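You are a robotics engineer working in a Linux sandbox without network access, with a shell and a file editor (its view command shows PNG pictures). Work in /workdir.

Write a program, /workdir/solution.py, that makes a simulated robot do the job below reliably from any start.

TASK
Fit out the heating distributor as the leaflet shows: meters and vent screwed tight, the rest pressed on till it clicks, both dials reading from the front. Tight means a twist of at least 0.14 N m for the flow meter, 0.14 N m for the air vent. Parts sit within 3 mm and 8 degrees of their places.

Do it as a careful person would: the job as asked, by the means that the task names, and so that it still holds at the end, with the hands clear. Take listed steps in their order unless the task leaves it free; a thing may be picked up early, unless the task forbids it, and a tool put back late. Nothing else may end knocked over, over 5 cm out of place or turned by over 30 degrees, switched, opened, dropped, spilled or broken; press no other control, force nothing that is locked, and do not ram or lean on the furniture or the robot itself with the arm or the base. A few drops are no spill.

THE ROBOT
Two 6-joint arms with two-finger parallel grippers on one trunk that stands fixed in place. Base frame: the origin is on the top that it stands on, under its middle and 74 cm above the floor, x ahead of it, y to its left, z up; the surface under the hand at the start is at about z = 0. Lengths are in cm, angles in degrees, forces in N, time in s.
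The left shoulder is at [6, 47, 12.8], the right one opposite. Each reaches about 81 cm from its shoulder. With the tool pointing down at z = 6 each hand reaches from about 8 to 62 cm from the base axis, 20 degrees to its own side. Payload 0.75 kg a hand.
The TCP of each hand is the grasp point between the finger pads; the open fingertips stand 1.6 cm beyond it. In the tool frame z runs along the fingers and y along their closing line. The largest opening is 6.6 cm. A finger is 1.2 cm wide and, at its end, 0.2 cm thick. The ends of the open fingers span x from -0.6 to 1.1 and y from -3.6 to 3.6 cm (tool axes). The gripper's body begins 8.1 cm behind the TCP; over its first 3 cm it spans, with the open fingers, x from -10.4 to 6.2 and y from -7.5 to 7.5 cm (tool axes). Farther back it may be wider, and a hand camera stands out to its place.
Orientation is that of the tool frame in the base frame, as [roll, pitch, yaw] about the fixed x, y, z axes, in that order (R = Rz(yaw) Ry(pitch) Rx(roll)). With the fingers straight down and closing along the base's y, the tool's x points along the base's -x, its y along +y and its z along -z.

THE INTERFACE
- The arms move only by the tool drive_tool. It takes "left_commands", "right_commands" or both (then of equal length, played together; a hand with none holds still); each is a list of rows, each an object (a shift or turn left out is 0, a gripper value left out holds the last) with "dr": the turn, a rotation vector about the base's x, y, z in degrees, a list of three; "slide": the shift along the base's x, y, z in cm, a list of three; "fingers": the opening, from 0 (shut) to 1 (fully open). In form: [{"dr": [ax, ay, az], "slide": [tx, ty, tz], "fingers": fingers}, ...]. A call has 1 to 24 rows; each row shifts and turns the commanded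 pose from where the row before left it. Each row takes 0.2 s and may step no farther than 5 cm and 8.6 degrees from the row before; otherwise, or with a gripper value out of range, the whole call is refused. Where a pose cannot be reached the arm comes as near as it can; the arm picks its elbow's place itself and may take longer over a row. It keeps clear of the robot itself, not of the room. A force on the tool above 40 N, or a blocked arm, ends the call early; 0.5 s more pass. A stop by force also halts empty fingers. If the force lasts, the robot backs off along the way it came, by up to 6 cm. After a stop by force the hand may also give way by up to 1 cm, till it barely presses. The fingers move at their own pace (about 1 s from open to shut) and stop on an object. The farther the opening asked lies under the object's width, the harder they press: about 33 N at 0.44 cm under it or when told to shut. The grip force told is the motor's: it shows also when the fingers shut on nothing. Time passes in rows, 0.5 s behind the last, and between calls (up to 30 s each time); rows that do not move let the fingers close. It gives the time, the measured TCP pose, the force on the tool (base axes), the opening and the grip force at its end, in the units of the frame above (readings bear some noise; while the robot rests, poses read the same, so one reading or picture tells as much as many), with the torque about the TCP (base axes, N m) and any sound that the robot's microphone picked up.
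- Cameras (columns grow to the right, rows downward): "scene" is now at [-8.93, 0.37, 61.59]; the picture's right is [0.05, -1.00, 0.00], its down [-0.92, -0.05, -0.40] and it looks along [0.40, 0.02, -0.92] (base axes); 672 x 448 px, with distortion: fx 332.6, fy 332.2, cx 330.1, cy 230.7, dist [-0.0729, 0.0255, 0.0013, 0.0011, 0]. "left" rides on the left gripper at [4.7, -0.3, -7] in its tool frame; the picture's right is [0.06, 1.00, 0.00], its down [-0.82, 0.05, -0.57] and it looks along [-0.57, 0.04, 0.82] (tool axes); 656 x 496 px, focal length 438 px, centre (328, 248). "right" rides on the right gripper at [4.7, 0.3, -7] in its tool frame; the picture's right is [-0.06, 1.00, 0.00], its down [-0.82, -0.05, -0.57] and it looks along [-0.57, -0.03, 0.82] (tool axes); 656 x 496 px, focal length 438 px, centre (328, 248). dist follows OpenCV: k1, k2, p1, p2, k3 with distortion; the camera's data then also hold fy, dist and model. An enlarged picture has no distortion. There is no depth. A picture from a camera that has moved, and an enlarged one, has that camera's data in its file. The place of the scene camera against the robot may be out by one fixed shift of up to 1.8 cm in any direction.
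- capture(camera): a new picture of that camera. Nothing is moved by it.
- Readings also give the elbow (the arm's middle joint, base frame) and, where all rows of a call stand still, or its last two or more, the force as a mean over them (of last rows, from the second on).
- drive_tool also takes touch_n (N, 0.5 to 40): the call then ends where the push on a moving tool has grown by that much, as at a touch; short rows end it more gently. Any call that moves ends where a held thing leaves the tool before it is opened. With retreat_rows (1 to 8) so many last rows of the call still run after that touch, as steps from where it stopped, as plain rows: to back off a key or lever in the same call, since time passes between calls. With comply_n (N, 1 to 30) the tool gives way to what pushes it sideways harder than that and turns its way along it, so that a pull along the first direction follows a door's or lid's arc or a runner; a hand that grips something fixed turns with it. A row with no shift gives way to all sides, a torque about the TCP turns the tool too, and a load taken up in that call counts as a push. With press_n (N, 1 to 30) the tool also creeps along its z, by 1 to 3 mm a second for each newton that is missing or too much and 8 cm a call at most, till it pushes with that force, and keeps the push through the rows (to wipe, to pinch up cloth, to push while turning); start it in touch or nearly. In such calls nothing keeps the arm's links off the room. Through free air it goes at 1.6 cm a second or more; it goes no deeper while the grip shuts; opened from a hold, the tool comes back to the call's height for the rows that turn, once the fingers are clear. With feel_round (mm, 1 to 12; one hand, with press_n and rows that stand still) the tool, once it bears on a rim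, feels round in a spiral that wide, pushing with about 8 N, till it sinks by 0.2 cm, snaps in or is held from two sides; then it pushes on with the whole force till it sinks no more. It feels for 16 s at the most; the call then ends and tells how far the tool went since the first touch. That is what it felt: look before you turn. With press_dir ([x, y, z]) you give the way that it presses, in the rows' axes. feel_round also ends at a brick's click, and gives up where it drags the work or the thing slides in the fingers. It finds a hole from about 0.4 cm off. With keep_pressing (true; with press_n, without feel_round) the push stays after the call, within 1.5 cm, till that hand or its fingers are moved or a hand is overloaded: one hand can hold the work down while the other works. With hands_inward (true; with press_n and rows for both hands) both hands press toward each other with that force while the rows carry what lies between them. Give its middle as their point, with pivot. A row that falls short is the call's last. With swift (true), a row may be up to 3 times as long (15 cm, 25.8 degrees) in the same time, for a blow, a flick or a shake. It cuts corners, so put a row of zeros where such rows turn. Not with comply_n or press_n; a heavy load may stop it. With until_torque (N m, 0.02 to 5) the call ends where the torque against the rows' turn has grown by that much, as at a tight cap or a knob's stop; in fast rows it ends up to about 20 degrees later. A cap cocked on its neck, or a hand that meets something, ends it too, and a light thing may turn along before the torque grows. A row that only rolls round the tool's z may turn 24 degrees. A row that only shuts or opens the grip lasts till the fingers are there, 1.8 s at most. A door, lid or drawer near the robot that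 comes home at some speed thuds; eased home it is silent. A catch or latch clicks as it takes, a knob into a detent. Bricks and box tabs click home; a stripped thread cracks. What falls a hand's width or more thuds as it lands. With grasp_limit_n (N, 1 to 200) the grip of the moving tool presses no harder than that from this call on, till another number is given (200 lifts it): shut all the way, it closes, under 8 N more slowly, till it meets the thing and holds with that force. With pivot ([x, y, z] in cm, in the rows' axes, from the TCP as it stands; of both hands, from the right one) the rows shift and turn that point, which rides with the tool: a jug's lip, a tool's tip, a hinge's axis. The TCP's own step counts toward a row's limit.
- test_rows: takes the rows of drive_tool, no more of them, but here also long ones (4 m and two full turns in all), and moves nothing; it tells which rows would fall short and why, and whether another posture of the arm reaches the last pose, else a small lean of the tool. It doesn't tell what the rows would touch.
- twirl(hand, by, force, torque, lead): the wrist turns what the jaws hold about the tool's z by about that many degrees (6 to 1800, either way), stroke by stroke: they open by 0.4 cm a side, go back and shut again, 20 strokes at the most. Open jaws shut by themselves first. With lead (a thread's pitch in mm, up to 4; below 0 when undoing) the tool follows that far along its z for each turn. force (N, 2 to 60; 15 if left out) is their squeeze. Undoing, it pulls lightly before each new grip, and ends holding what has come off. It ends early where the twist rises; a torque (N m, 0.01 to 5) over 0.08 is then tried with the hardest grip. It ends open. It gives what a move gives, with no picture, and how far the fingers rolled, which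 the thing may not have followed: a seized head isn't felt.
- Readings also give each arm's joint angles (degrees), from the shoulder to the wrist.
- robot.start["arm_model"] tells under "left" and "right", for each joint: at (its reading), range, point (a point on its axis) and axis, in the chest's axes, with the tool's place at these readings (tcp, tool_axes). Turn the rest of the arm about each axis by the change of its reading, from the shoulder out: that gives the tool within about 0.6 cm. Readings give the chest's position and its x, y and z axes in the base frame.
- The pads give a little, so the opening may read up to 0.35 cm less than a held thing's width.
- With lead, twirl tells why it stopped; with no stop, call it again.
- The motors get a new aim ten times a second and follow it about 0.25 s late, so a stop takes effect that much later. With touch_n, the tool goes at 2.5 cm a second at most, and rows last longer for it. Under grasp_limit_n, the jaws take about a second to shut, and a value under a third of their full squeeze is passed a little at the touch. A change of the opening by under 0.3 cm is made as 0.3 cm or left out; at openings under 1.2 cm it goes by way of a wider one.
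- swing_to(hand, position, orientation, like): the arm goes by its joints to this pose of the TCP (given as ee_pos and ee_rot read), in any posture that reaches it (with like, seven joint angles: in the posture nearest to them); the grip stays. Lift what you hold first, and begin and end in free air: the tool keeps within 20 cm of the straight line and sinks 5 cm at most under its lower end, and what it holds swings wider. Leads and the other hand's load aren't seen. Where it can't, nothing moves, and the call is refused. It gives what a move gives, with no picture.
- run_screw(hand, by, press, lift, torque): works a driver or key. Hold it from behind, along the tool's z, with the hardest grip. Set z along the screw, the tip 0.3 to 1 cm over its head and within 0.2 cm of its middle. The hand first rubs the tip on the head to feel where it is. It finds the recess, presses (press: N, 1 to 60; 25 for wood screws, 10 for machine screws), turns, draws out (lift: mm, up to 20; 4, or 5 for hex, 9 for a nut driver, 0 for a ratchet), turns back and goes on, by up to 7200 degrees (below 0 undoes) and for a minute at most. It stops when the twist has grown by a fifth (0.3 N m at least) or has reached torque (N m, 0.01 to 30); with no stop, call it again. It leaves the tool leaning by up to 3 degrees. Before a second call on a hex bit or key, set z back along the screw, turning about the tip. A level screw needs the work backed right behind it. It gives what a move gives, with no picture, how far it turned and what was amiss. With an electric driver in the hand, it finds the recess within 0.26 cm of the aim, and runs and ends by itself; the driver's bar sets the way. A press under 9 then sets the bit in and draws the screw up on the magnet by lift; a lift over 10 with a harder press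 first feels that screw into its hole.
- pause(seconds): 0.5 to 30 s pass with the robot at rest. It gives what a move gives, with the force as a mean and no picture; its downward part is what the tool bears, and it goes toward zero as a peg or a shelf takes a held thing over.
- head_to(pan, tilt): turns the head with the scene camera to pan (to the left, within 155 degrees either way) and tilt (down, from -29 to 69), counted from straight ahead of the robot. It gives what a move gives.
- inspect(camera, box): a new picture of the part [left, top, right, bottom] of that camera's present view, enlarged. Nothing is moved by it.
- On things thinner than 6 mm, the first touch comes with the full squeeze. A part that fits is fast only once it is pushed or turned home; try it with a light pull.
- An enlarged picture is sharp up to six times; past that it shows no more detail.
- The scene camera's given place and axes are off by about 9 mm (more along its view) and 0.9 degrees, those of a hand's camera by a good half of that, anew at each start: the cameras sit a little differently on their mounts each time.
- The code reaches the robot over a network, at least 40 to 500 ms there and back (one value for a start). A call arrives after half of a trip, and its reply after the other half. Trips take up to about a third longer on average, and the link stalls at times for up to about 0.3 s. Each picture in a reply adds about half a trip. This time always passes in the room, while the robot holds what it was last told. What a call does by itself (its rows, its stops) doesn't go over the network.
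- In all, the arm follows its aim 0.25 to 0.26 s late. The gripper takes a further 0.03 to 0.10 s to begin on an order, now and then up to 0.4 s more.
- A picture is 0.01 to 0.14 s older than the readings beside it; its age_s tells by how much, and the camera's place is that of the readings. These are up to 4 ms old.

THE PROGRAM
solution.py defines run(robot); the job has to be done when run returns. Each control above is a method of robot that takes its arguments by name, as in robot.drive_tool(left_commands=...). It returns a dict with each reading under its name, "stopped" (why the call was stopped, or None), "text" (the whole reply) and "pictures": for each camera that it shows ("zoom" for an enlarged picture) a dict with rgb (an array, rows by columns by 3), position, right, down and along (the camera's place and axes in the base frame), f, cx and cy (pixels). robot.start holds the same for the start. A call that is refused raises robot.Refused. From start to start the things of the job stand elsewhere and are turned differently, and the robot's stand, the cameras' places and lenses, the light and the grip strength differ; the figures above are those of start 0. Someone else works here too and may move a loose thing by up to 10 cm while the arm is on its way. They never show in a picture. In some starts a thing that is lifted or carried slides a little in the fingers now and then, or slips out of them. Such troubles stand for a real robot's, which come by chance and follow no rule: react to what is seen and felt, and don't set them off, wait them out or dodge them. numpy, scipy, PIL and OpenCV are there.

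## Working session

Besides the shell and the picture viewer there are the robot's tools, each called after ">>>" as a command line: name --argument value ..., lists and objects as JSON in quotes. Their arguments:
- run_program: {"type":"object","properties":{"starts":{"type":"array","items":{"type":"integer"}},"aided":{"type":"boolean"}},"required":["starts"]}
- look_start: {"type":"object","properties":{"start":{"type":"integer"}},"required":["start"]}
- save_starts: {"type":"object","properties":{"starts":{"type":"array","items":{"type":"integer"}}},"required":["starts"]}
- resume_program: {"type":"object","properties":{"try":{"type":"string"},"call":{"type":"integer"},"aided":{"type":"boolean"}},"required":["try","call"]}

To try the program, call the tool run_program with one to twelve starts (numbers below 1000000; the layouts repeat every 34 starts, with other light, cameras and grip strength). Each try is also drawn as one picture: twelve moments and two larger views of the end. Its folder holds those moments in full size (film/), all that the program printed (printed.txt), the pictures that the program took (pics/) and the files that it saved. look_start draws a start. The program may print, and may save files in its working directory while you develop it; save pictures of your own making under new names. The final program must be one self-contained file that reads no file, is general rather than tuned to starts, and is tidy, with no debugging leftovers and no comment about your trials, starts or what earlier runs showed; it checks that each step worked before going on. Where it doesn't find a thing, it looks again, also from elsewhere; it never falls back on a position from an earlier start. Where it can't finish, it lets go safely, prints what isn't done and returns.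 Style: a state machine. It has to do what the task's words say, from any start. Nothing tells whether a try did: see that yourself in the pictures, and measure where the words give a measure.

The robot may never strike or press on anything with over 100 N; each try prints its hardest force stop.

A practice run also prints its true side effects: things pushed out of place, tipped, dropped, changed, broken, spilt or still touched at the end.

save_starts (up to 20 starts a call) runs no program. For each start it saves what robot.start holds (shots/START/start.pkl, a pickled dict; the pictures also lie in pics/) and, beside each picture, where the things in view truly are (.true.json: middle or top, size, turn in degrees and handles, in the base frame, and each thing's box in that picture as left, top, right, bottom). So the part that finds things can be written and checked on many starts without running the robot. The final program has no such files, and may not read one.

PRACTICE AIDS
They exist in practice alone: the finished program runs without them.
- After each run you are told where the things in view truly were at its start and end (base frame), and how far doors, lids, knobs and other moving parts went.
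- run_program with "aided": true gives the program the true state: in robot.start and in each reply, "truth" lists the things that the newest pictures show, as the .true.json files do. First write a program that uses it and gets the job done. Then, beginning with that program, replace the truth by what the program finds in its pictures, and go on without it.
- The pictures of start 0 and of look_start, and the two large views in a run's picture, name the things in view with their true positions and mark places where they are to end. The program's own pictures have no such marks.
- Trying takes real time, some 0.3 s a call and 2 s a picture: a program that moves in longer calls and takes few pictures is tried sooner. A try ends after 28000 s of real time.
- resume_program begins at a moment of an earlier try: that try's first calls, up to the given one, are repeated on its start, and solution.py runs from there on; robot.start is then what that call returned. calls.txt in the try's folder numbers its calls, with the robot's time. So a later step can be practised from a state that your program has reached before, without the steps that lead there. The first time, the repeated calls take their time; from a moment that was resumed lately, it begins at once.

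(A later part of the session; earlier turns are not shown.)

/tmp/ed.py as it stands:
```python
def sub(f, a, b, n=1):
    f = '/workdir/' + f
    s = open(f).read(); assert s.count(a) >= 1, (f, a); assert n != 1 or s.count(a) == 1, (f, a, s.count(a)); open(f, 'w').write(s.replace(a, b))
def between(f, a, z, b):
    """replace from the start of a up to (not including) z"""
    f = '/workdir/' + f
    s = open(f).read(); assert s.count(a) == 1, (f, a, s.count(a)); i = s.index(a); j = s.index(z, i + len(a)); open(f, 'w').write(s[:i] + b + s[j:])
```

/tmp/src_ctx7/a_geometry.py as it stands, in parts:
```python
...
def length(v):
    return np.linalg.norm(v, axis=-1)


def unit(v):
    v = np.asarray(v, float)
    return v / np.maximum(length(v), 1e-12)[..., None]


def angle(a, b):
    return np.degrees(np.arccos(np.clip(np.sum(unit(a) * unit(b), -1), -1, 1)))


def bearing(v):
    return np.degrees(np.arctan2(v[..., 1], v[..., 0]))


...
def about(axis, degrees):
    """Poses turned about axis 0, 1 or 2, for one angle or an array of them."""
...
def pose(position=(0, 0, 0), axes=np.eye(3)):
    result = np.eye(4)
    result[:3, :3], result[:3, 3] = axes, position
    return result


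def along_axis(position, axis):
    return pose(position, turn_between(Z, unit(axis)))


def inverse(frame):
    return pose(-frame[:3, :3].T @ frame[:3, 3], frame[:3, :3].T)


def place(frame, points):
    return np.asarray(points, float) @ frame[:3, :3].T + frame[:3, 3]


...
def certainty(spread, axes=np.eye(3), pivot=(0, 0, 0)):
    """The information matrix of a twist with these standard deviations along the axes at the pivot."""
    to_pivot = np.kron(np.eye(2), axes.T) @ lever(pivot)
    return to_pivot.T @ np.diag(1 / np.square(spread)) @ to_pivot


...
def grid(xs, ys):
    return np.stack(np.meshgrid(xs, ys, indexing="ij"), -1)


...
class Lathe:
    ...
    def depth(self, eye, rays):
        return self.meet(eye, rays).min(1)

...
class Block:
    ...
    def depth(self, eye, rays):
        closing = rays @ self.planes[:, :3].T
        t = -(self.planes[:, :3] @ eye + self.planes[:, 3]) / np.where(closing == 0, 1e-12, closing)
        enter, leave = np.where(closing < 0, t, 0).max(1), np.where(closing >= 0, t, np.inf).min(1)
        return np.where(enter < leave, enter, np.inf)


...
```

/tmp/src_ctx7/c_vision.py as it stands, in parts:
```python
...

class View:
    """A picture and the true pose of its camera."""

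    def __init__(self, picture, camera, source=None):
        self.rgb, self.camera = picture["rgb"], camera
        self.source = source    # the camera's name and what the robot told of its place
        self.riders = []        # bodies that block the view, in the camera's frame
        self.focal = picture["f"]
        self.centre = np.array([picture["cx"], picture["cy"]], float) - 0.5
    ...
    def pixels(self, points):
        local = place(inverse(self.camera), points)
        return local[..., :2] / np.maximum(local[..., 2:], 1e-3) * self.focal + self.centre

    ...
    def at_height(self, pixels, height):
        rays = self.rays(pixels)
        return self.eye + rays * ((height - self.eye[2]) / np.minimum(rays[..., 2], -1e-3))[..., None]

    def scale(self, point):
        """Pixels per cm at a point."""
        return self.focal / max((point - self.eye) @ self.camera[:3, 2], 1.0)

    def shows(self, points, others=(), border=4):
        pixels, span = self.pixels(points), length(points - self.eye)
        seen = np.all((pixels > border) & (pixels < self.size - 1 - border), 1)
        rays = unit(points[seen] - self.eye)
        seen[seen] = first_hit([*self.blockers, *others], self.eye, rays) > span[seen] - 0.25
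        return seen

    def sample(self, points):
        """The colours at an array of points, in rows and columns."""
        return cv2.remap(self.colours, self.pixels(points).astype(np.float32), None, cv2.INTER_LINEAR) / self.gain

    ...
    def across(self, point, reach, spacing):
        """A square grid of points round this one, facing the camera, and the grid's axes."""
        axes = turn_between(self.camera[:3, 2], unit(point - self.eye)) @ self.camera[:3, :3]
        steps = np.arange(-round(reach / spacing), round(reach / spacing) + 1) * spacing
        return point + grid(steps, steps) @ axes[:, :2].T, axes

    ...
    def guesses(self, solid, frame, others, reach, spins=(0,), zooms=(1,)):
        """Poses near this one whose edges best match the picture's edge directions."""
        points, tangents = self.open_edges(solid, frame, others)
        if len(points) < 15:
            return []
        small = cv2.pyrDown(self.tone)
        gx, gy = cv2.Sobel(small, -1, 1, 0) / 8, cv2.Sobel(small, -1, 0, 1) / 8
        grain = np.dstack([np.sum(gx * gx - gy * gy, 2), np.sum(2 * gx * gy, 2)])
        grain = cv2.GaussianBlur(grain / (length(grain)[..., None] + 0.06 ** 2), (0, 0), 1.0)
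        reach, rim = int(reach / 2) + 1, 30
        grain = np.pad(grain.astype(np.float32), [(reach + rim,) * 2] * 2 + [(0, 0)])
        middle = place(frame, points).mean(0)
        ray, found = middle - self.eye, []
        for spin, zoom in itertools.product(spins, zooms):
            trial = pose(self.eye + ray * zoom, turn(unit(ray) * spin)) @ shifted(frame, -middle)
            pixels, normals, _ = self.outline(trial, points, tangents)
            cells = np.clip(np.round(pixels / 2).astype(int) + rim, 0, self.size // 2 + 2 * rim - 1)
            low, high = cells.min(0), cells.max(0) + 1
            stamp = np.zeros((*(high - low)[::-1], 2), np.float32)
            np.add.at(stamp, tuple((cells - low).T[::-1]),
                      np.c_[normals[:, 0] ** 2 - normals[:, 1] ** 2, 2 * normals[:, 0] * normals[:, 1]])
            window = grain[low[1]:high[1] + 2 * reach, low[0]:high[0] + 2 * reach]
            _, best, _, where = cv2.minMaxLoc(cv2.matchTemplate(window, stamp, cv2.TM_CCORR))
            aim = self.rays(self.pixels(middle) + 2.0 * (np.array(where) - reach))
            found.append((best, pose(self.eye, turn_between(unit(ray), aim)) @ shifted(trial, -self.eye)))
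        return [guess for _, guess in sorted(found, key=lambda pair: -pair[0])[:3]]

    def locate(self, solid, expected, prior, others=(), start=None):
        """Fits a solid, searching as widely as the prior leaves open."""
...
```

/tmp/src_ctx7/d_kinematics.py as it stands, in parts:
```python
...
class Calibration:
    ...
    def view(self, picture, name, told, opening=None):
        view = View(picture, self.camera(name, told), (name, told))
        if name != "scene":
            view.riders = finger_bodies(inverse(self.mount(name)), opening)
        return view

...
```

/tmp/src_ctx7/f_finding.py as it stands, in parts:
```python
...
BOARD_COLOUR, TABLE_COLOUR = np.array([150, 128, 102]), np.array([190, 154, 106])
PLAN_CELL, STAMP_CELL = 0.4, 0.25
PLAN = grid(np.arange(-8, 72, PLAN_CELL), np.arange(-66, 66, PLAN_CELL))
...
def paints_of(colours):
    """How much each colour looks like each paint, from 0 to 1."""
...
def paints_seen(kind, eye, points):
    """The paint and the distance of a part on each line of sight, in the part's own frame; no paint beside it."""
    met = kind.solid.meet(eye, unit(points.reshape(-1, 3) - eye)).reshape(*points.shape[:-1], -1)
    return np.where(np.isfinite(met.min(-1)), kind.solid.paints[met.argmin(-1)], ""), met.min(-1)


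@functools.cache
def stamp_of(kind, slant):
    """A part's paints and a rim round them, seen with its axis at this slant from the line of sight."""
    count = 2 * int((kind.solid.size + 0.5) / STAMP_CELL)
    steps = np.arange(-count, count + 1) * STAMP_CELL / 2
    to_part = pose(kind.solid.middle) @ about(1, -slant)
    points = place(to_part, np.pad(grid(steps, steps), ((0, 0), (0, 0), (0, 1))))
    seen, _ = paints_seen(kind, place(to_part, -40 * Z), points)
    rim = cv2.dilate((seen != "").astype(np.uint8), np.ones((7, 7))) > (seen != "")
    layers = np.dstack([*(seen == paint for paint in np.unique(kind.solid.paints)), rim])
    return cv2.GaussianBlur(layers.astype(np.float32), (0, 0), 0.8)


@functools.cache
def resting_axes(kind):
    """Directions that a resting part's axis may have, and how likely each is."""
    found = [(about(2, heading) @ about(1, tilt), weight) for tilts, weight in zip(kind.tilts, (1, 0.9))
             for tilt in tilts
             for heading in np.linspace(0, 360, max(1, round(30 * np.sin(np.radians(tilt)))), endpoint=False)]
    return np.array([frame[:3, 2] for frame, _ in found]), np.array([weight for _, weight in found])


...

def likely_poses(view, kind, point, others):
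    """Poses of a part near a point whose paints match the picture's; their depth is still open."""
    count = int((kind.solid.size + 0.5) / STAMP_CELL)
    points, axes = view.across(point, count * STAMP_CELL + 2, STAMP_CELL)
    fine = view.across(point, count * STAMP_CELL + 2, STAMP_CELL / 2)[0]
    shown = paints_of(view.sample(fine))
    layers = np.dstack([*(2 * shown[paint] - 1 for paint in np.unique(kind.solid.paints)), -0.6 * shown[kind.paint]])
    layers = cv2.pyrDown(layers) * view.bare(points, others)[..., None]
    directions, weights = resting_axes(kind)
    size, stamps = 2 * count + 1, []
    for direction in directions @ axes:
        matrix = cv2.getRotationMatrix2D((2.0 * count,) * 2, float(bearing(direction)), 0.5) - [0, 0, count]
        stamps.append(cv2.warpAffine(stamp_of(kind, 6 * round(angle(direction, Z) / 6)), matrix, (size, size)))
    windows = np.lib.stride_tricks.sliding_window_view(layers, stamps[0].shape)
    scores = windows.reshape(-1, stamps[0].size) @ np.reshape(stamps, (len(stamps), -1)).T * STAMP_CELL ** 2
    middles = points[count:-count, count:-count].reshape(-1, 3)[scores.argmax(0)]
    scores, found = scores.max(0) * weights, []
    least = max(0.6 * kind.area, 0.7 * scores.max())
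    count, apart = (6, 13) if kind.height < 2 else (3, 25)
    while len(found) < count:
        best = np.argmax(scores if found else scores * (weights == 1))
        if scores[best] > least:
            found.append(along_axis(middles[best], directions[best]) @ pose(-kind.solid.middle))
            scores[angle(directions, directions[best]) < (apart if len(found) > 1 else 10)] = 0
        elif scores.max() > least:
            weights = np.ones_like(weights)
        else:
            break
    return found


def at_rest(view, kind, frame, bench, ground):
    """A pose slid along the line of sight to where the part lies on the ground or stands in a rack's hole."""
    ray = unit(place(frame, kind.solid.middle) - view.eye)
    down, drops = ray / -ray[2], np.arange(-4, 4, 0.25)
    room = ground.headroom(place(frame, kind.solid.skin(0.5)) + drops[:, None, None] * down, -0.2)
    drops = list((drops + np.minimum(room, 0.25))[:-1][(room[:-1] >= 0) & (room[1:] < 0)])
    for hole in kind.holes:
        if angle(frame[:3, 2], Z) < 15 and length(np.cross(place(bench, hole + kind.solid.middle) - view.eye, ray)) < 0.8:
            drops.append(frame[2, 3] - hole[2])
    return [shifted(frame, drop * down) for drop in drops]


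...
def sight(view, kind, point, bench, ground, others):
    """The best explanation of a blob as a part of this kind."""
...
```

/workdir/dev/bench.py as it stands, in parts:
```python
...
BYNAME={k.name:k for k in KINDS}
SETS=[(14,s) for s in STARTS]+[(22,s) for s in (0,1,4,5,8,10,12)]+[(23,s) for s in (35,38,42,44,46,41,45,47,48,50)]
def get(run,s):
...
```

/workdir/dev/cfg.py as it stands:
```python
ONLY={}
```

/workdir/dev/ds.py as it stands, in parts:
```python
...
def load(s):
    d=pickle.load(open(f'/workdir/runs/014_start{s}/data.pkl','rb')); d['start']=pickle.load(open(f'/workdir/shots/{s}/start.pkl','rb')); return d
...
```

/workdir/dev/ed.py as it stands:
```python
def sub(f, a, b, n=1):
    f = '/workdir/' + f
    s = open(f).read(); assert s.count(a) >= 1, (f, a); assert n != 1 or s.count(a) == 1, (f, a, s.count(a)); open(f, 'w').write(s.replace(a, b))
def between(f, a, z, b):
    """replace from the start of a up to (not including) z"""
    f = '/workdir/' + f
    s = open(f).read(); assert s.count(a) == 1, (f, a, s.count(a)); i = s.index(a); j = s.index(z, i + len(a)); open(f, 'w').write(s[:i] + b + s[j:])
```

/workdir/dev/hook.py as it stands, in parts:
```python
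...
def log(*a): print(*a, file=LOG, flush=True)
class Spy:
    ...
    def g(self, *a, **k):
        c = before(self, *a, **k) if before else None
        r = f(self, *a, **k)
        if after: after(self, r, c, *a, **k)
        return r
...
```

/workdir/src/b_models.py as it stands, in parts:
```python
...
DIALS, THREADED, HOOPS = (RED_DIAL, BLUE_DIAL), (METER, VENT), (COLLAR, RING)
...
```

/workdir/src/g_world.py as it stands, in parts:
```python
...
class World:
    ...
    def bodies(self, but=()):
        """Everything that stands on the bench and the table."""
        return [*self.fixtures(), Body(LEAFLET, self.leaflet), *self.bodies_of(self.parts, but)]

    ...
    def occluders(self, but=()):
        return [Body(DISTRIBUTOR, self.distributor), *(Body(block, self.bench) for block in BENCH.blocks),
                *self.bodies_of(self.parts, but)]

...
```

```bash
cd /workdir/dev && python3 - <<'E'
from ed import *
between('src/f_finding.py','@functools.cache\ndef stamp_of','@functools.cache\ndef resting_axes','''@functools.cache
def stamp_of(kind, slant):
    """A part's paints, a rim round them and the grain of its edges, with its axis at this slant from the line of sight."""
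    count = 2 * int((kind.solid.size + 0.5) / STAMP_CELL)
    steps = np.arange(-count, count + 1) * STAMP_CELL / 2
    to_part = pose(kind.solid.middle) @ about(1, -slant)
    eye = place(to_part, -40 * Z)
    seen, _ = paints_seen(kind, eye, place(to_part, np.pad(grid(steps, steps), ((0, 0), (0, 0), (0, 1)))))
    rim = cv2.dilate((seen != "").astype(np.uint8), np.ones((7, 7))) > (seen != "")
    points, tangents = kind.solid.edges(eye)
    bare = kind.solid.depth(eye, unit(points - eye)) > length(points - eye) - 0.25
    points, runs = place(inverse(to_part), points[bare]), tangents[bare] @ to_part[:3, :2]
    cells = np.round(points[:, :2] / (1 + points[:, 2:] / 40) / (STAMP_CELL / 2)).astype(int) + count
    edges = np.zeros(seen.shape, complex)
    np.add.at(edges, tuple(cells.T), -EDGE_WEIGHT * (runs @ [1, 1j]) ** 2 / (length(runs) + 0.05))
    layers = np.dstack([*(seen == paint for paint in np.unique(kind.solid.paints)), rim, edges.real, edges.imag])
    return cv2.GaussianBlur(layers.astype(np.float32), (0, 0), 1.0)


''')
sub('src/f_finding.py','PLAN_CELL, STAMP_CELL = 0.4, 0.25','PLAN_CELL, STAMP_CELL, EDGE_WEIGHT = 0.4, 0.25, 8.0')
between('src/f_finding.py','def likely_poses','def at_rest','''def likely_poses(view, kind, point, others):
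    """Poses of a part near a point whose paints and edges match the picture's; their depth is still open."""
    count = int((kind.solid.size + 0.5) / STAMP_CELL)
    points, axes = view.across(point, count * STAMP_CELL + 2, STAMP_CELL)
    colours = view.sample(view.across(point, count * STAMP_CELL + 2, STAMP_CELL / 2)[0])
    shown = paints_of(colours)
    paints = np.dstack([*(2 * shown[paint] - 1 for paint in np.unique(kind.solid.paints)), -0.6 * shown[kind.paint]])
    in_sight = view.shows(points.reshape(-1, 3), others).reshape(*points.shape[:2], 1)
    layers = np.dstack([cv2.pyrDown(paints) * view.bare(points, others)[..., None],
                        cv2.pyrDown(grain_of(np.log(colours + 25)) * np.float32([-1, 1])) * in_sight])
    directions, weights = resting_axes(kind)
    size, stamps = 2 * count + 1, []
    for direction in directions @ axes:
        matrix = cv2.getRotationMatrix2D((2.0 * count,) * 2, float(bearing(direction)), 0.5) - [0, 0, count]
        stamps.append(cv2.warpAffine(stamp_of(kind, 6 * round(angle(direction, Z) / 6)), matrix, (size, size)))
        stamps[-1][..., -2:] = stamps[-1][..., -2:] @ about(2, -2 * bearing(direction))[:2, :2]
    windows = np.lib.stride_tricks.sliding_window_view(layers, stamps[0].shape)
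    scores = windows.reshape(-1, stamps[0].size) @ np.reshape(stamps, (len(stamps), -1)).T * STAMP_CELL ** 2
    middles = points[count:-count, count:-count].reshape(-1, 3)[scores.argmax(0)]
    scores, found = scores.max(0) * weights, []
    least = max(LEAST * kind.area, 0.7 * scores.max())
    count, apart = (6, 13) if kind.height < 2 else (3, 25)
    while len(found) < count:
        best = np.argmax(scores if found else scores * (weights == 1))
        if scores[best] > least:
            found.append(along_axis(middles[best], directions[best]) @ pose(-kind.solid.middle))
            scores[angle(directions, directions[best]) < (apart if len(found) > 1 else 10)] = 0
        elif scores.max() > least:
            weights = np.ones_like(weights)
        else:
            break
    return found


LEAST = 1.0
''')
sub('src/c_vision.py','''        small = cv2.pyrDown(self.tone)
        gx, gy = cv2.Sobel(small, -1, 1, 0) / 8, cv2.Sobel(small, -1, 0, 1) / 8
        grain = np.dstack([np.sum(gx * gx - gy * gy, 2), np.sum(2 * gx * gy, 2)])
        grain = cv2.GaussianBlur(grain / (length(grain)[..., None] + 0.06 ** 2), (0, 0), 1.0)
''','''        grain = cv2.GaussianBlur(grain_of(cv2.pyrDown(self.tone)), (0, 0), 1.0)
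''')
sub('src/c_vision.py','class View:','''def grain_of(tone):
    """The direction across the edges at each pixel, as a vector of up to unit length at twice the angle."""
    gx, gy = cv2.Sobel(tone, -1, 1, 0) / 8, cv2.Sobel(tone, -1, 0, 1) / 8
    grain = np.dstack([np.sum(gx * gx - gy * gy, 2), np.sum(2 * gx * gy, 2)])
    return grain / (length(grain)[..., None] + 0.06 ** 2)


class View:''')
E
cat > /tmp/a.py <<'E'
import sys; sys.path.insert(0,'/workdir/dev')
import bench
from bench import *
import lib
# proposal test: angle of best proposals to a trusted pose
import os
if not os.path.exists('/tmp/true.pkl'):
    R=pickle.load(open('/tmp/bench_all.pkl','rb')); FN,FP=pickle.load(open('/tmp/errs.pkl','rb')); out=[]
    for run,s in SETS[12:]:
        W,views,lab,G=get(run,s); items=[]
        for f in FN:
            if f[:2]==(run,s):
                v=views[f[2]]; k=BYNAME[f[3]]
                F=[v.locate(k.solid,T,certainty([.25,.25,.2,6,6,8],pivot=T[:3,:3]@k.solid.middle),W.occluders()) for h in (range(0,360,20) if 5<f[5]<175 else [0]) for T in [pose(f[4])@about(2,h)@about(1,f[5])@pose(-k.solid.middle)]]
                b=max(F,key=lambda x:x.support)
                if b.support>0.55: items.append((f[2],f[3],b.pose,True))
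        good=[(r[2],d[0],d[1],False) for r in R if r[:2]==(run,s) for d in r[4] if d[5]>1.5 and d[4]>0.8]; items+=good[::9]
        out.append((run,s,items))
    pickle.dump(out,open('/tmp/true.pkl','wb'))
data=[(get(r,s),it) for r,s,it in pickle.load(open('/tmp/true.pkl','rb'))]
for wgt in (0,4,8,16):
    lib.EDGE_WEIGHT=wgt; stamp_of.cache_clear(); c=Counter()
    for (W,views,lab,G),items in data:
        for i,n,T,hard in items:
            v=views[i]; k=BYNAME[n]; m=place(T,k.solid.middle); P=likely_poses(v,k,v.at_height(v.pixels(m+[.4,.5,0]),2.5),W.bodies())
            a=[(lambda x:min(x,180-x) if k in HOOPS else x)(angle(g[:3,2],T[:3,2]))<16 and length(v.pixels(place(g,k.solid.middle))-v.pixels(m))/v.scale(m)<0.5 for g in P]
            c[hard,'n']+=1; c[hard,'first']+=bool(a[:1]==[True]); c[hard,'any']+=any(a); c[hard,'cnt']+=len(a)
    print(wgt,dict(c))
E
python3 /tmp/a.py
```

```text
0 {(False, 'n'): 90, (False, 'first'): 79, (False, 'any'): 88, (False, 'cnt'): 329, (True, 'n'): 46, (True, 'first'): 13, (True, 'any'): 17, (True, 'cnt'): 111}
4 {(False, 'n'): 90, (False, 'first'): 78, (False, 'any'): 90, (False, 'cnt'): 305, (True, 'n'): 46, (True, 'first'): 38, (True, 'any'): 41, (True, 'cnt'): 153}
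8 {(False, 'n'): 90, (False, 'first'): 71, (False, 'any'): 89, (False, 'cnt'): 302, (True, 'n'): 46, (True, 'first'): 38, (True, 'any'): 43, (True, 'cnt'): 155}
16 {(False, 'n'): 90, (False, 'first'): 70, (False, 'any'): 87, (False, 'cnt'): 310, (True, 'n'): 46, (True, 'first'): 38, (True, 'any'): 42, (True, 'cnt'): 155}
```

```bash
cd /workdir && wc -l src/* dev/hook.py && cat mk.sh
```

```text
   277 src/a_geometry.py
   203 src/b_models.py
   199 src/c_vision.py
   191 src/d_kinematics.py
   131 src/e_arm.py
   250 src/f_finding.py
   213 src/g_world.py
   262 src/h_planning.py
   523 src/i_job.py
   102 dev/hook.py
  2351 total
#!/bin/bash
cd /workdir; cat src/*.py "$@" > solution.py; python3 -m py_compile solution.py
```

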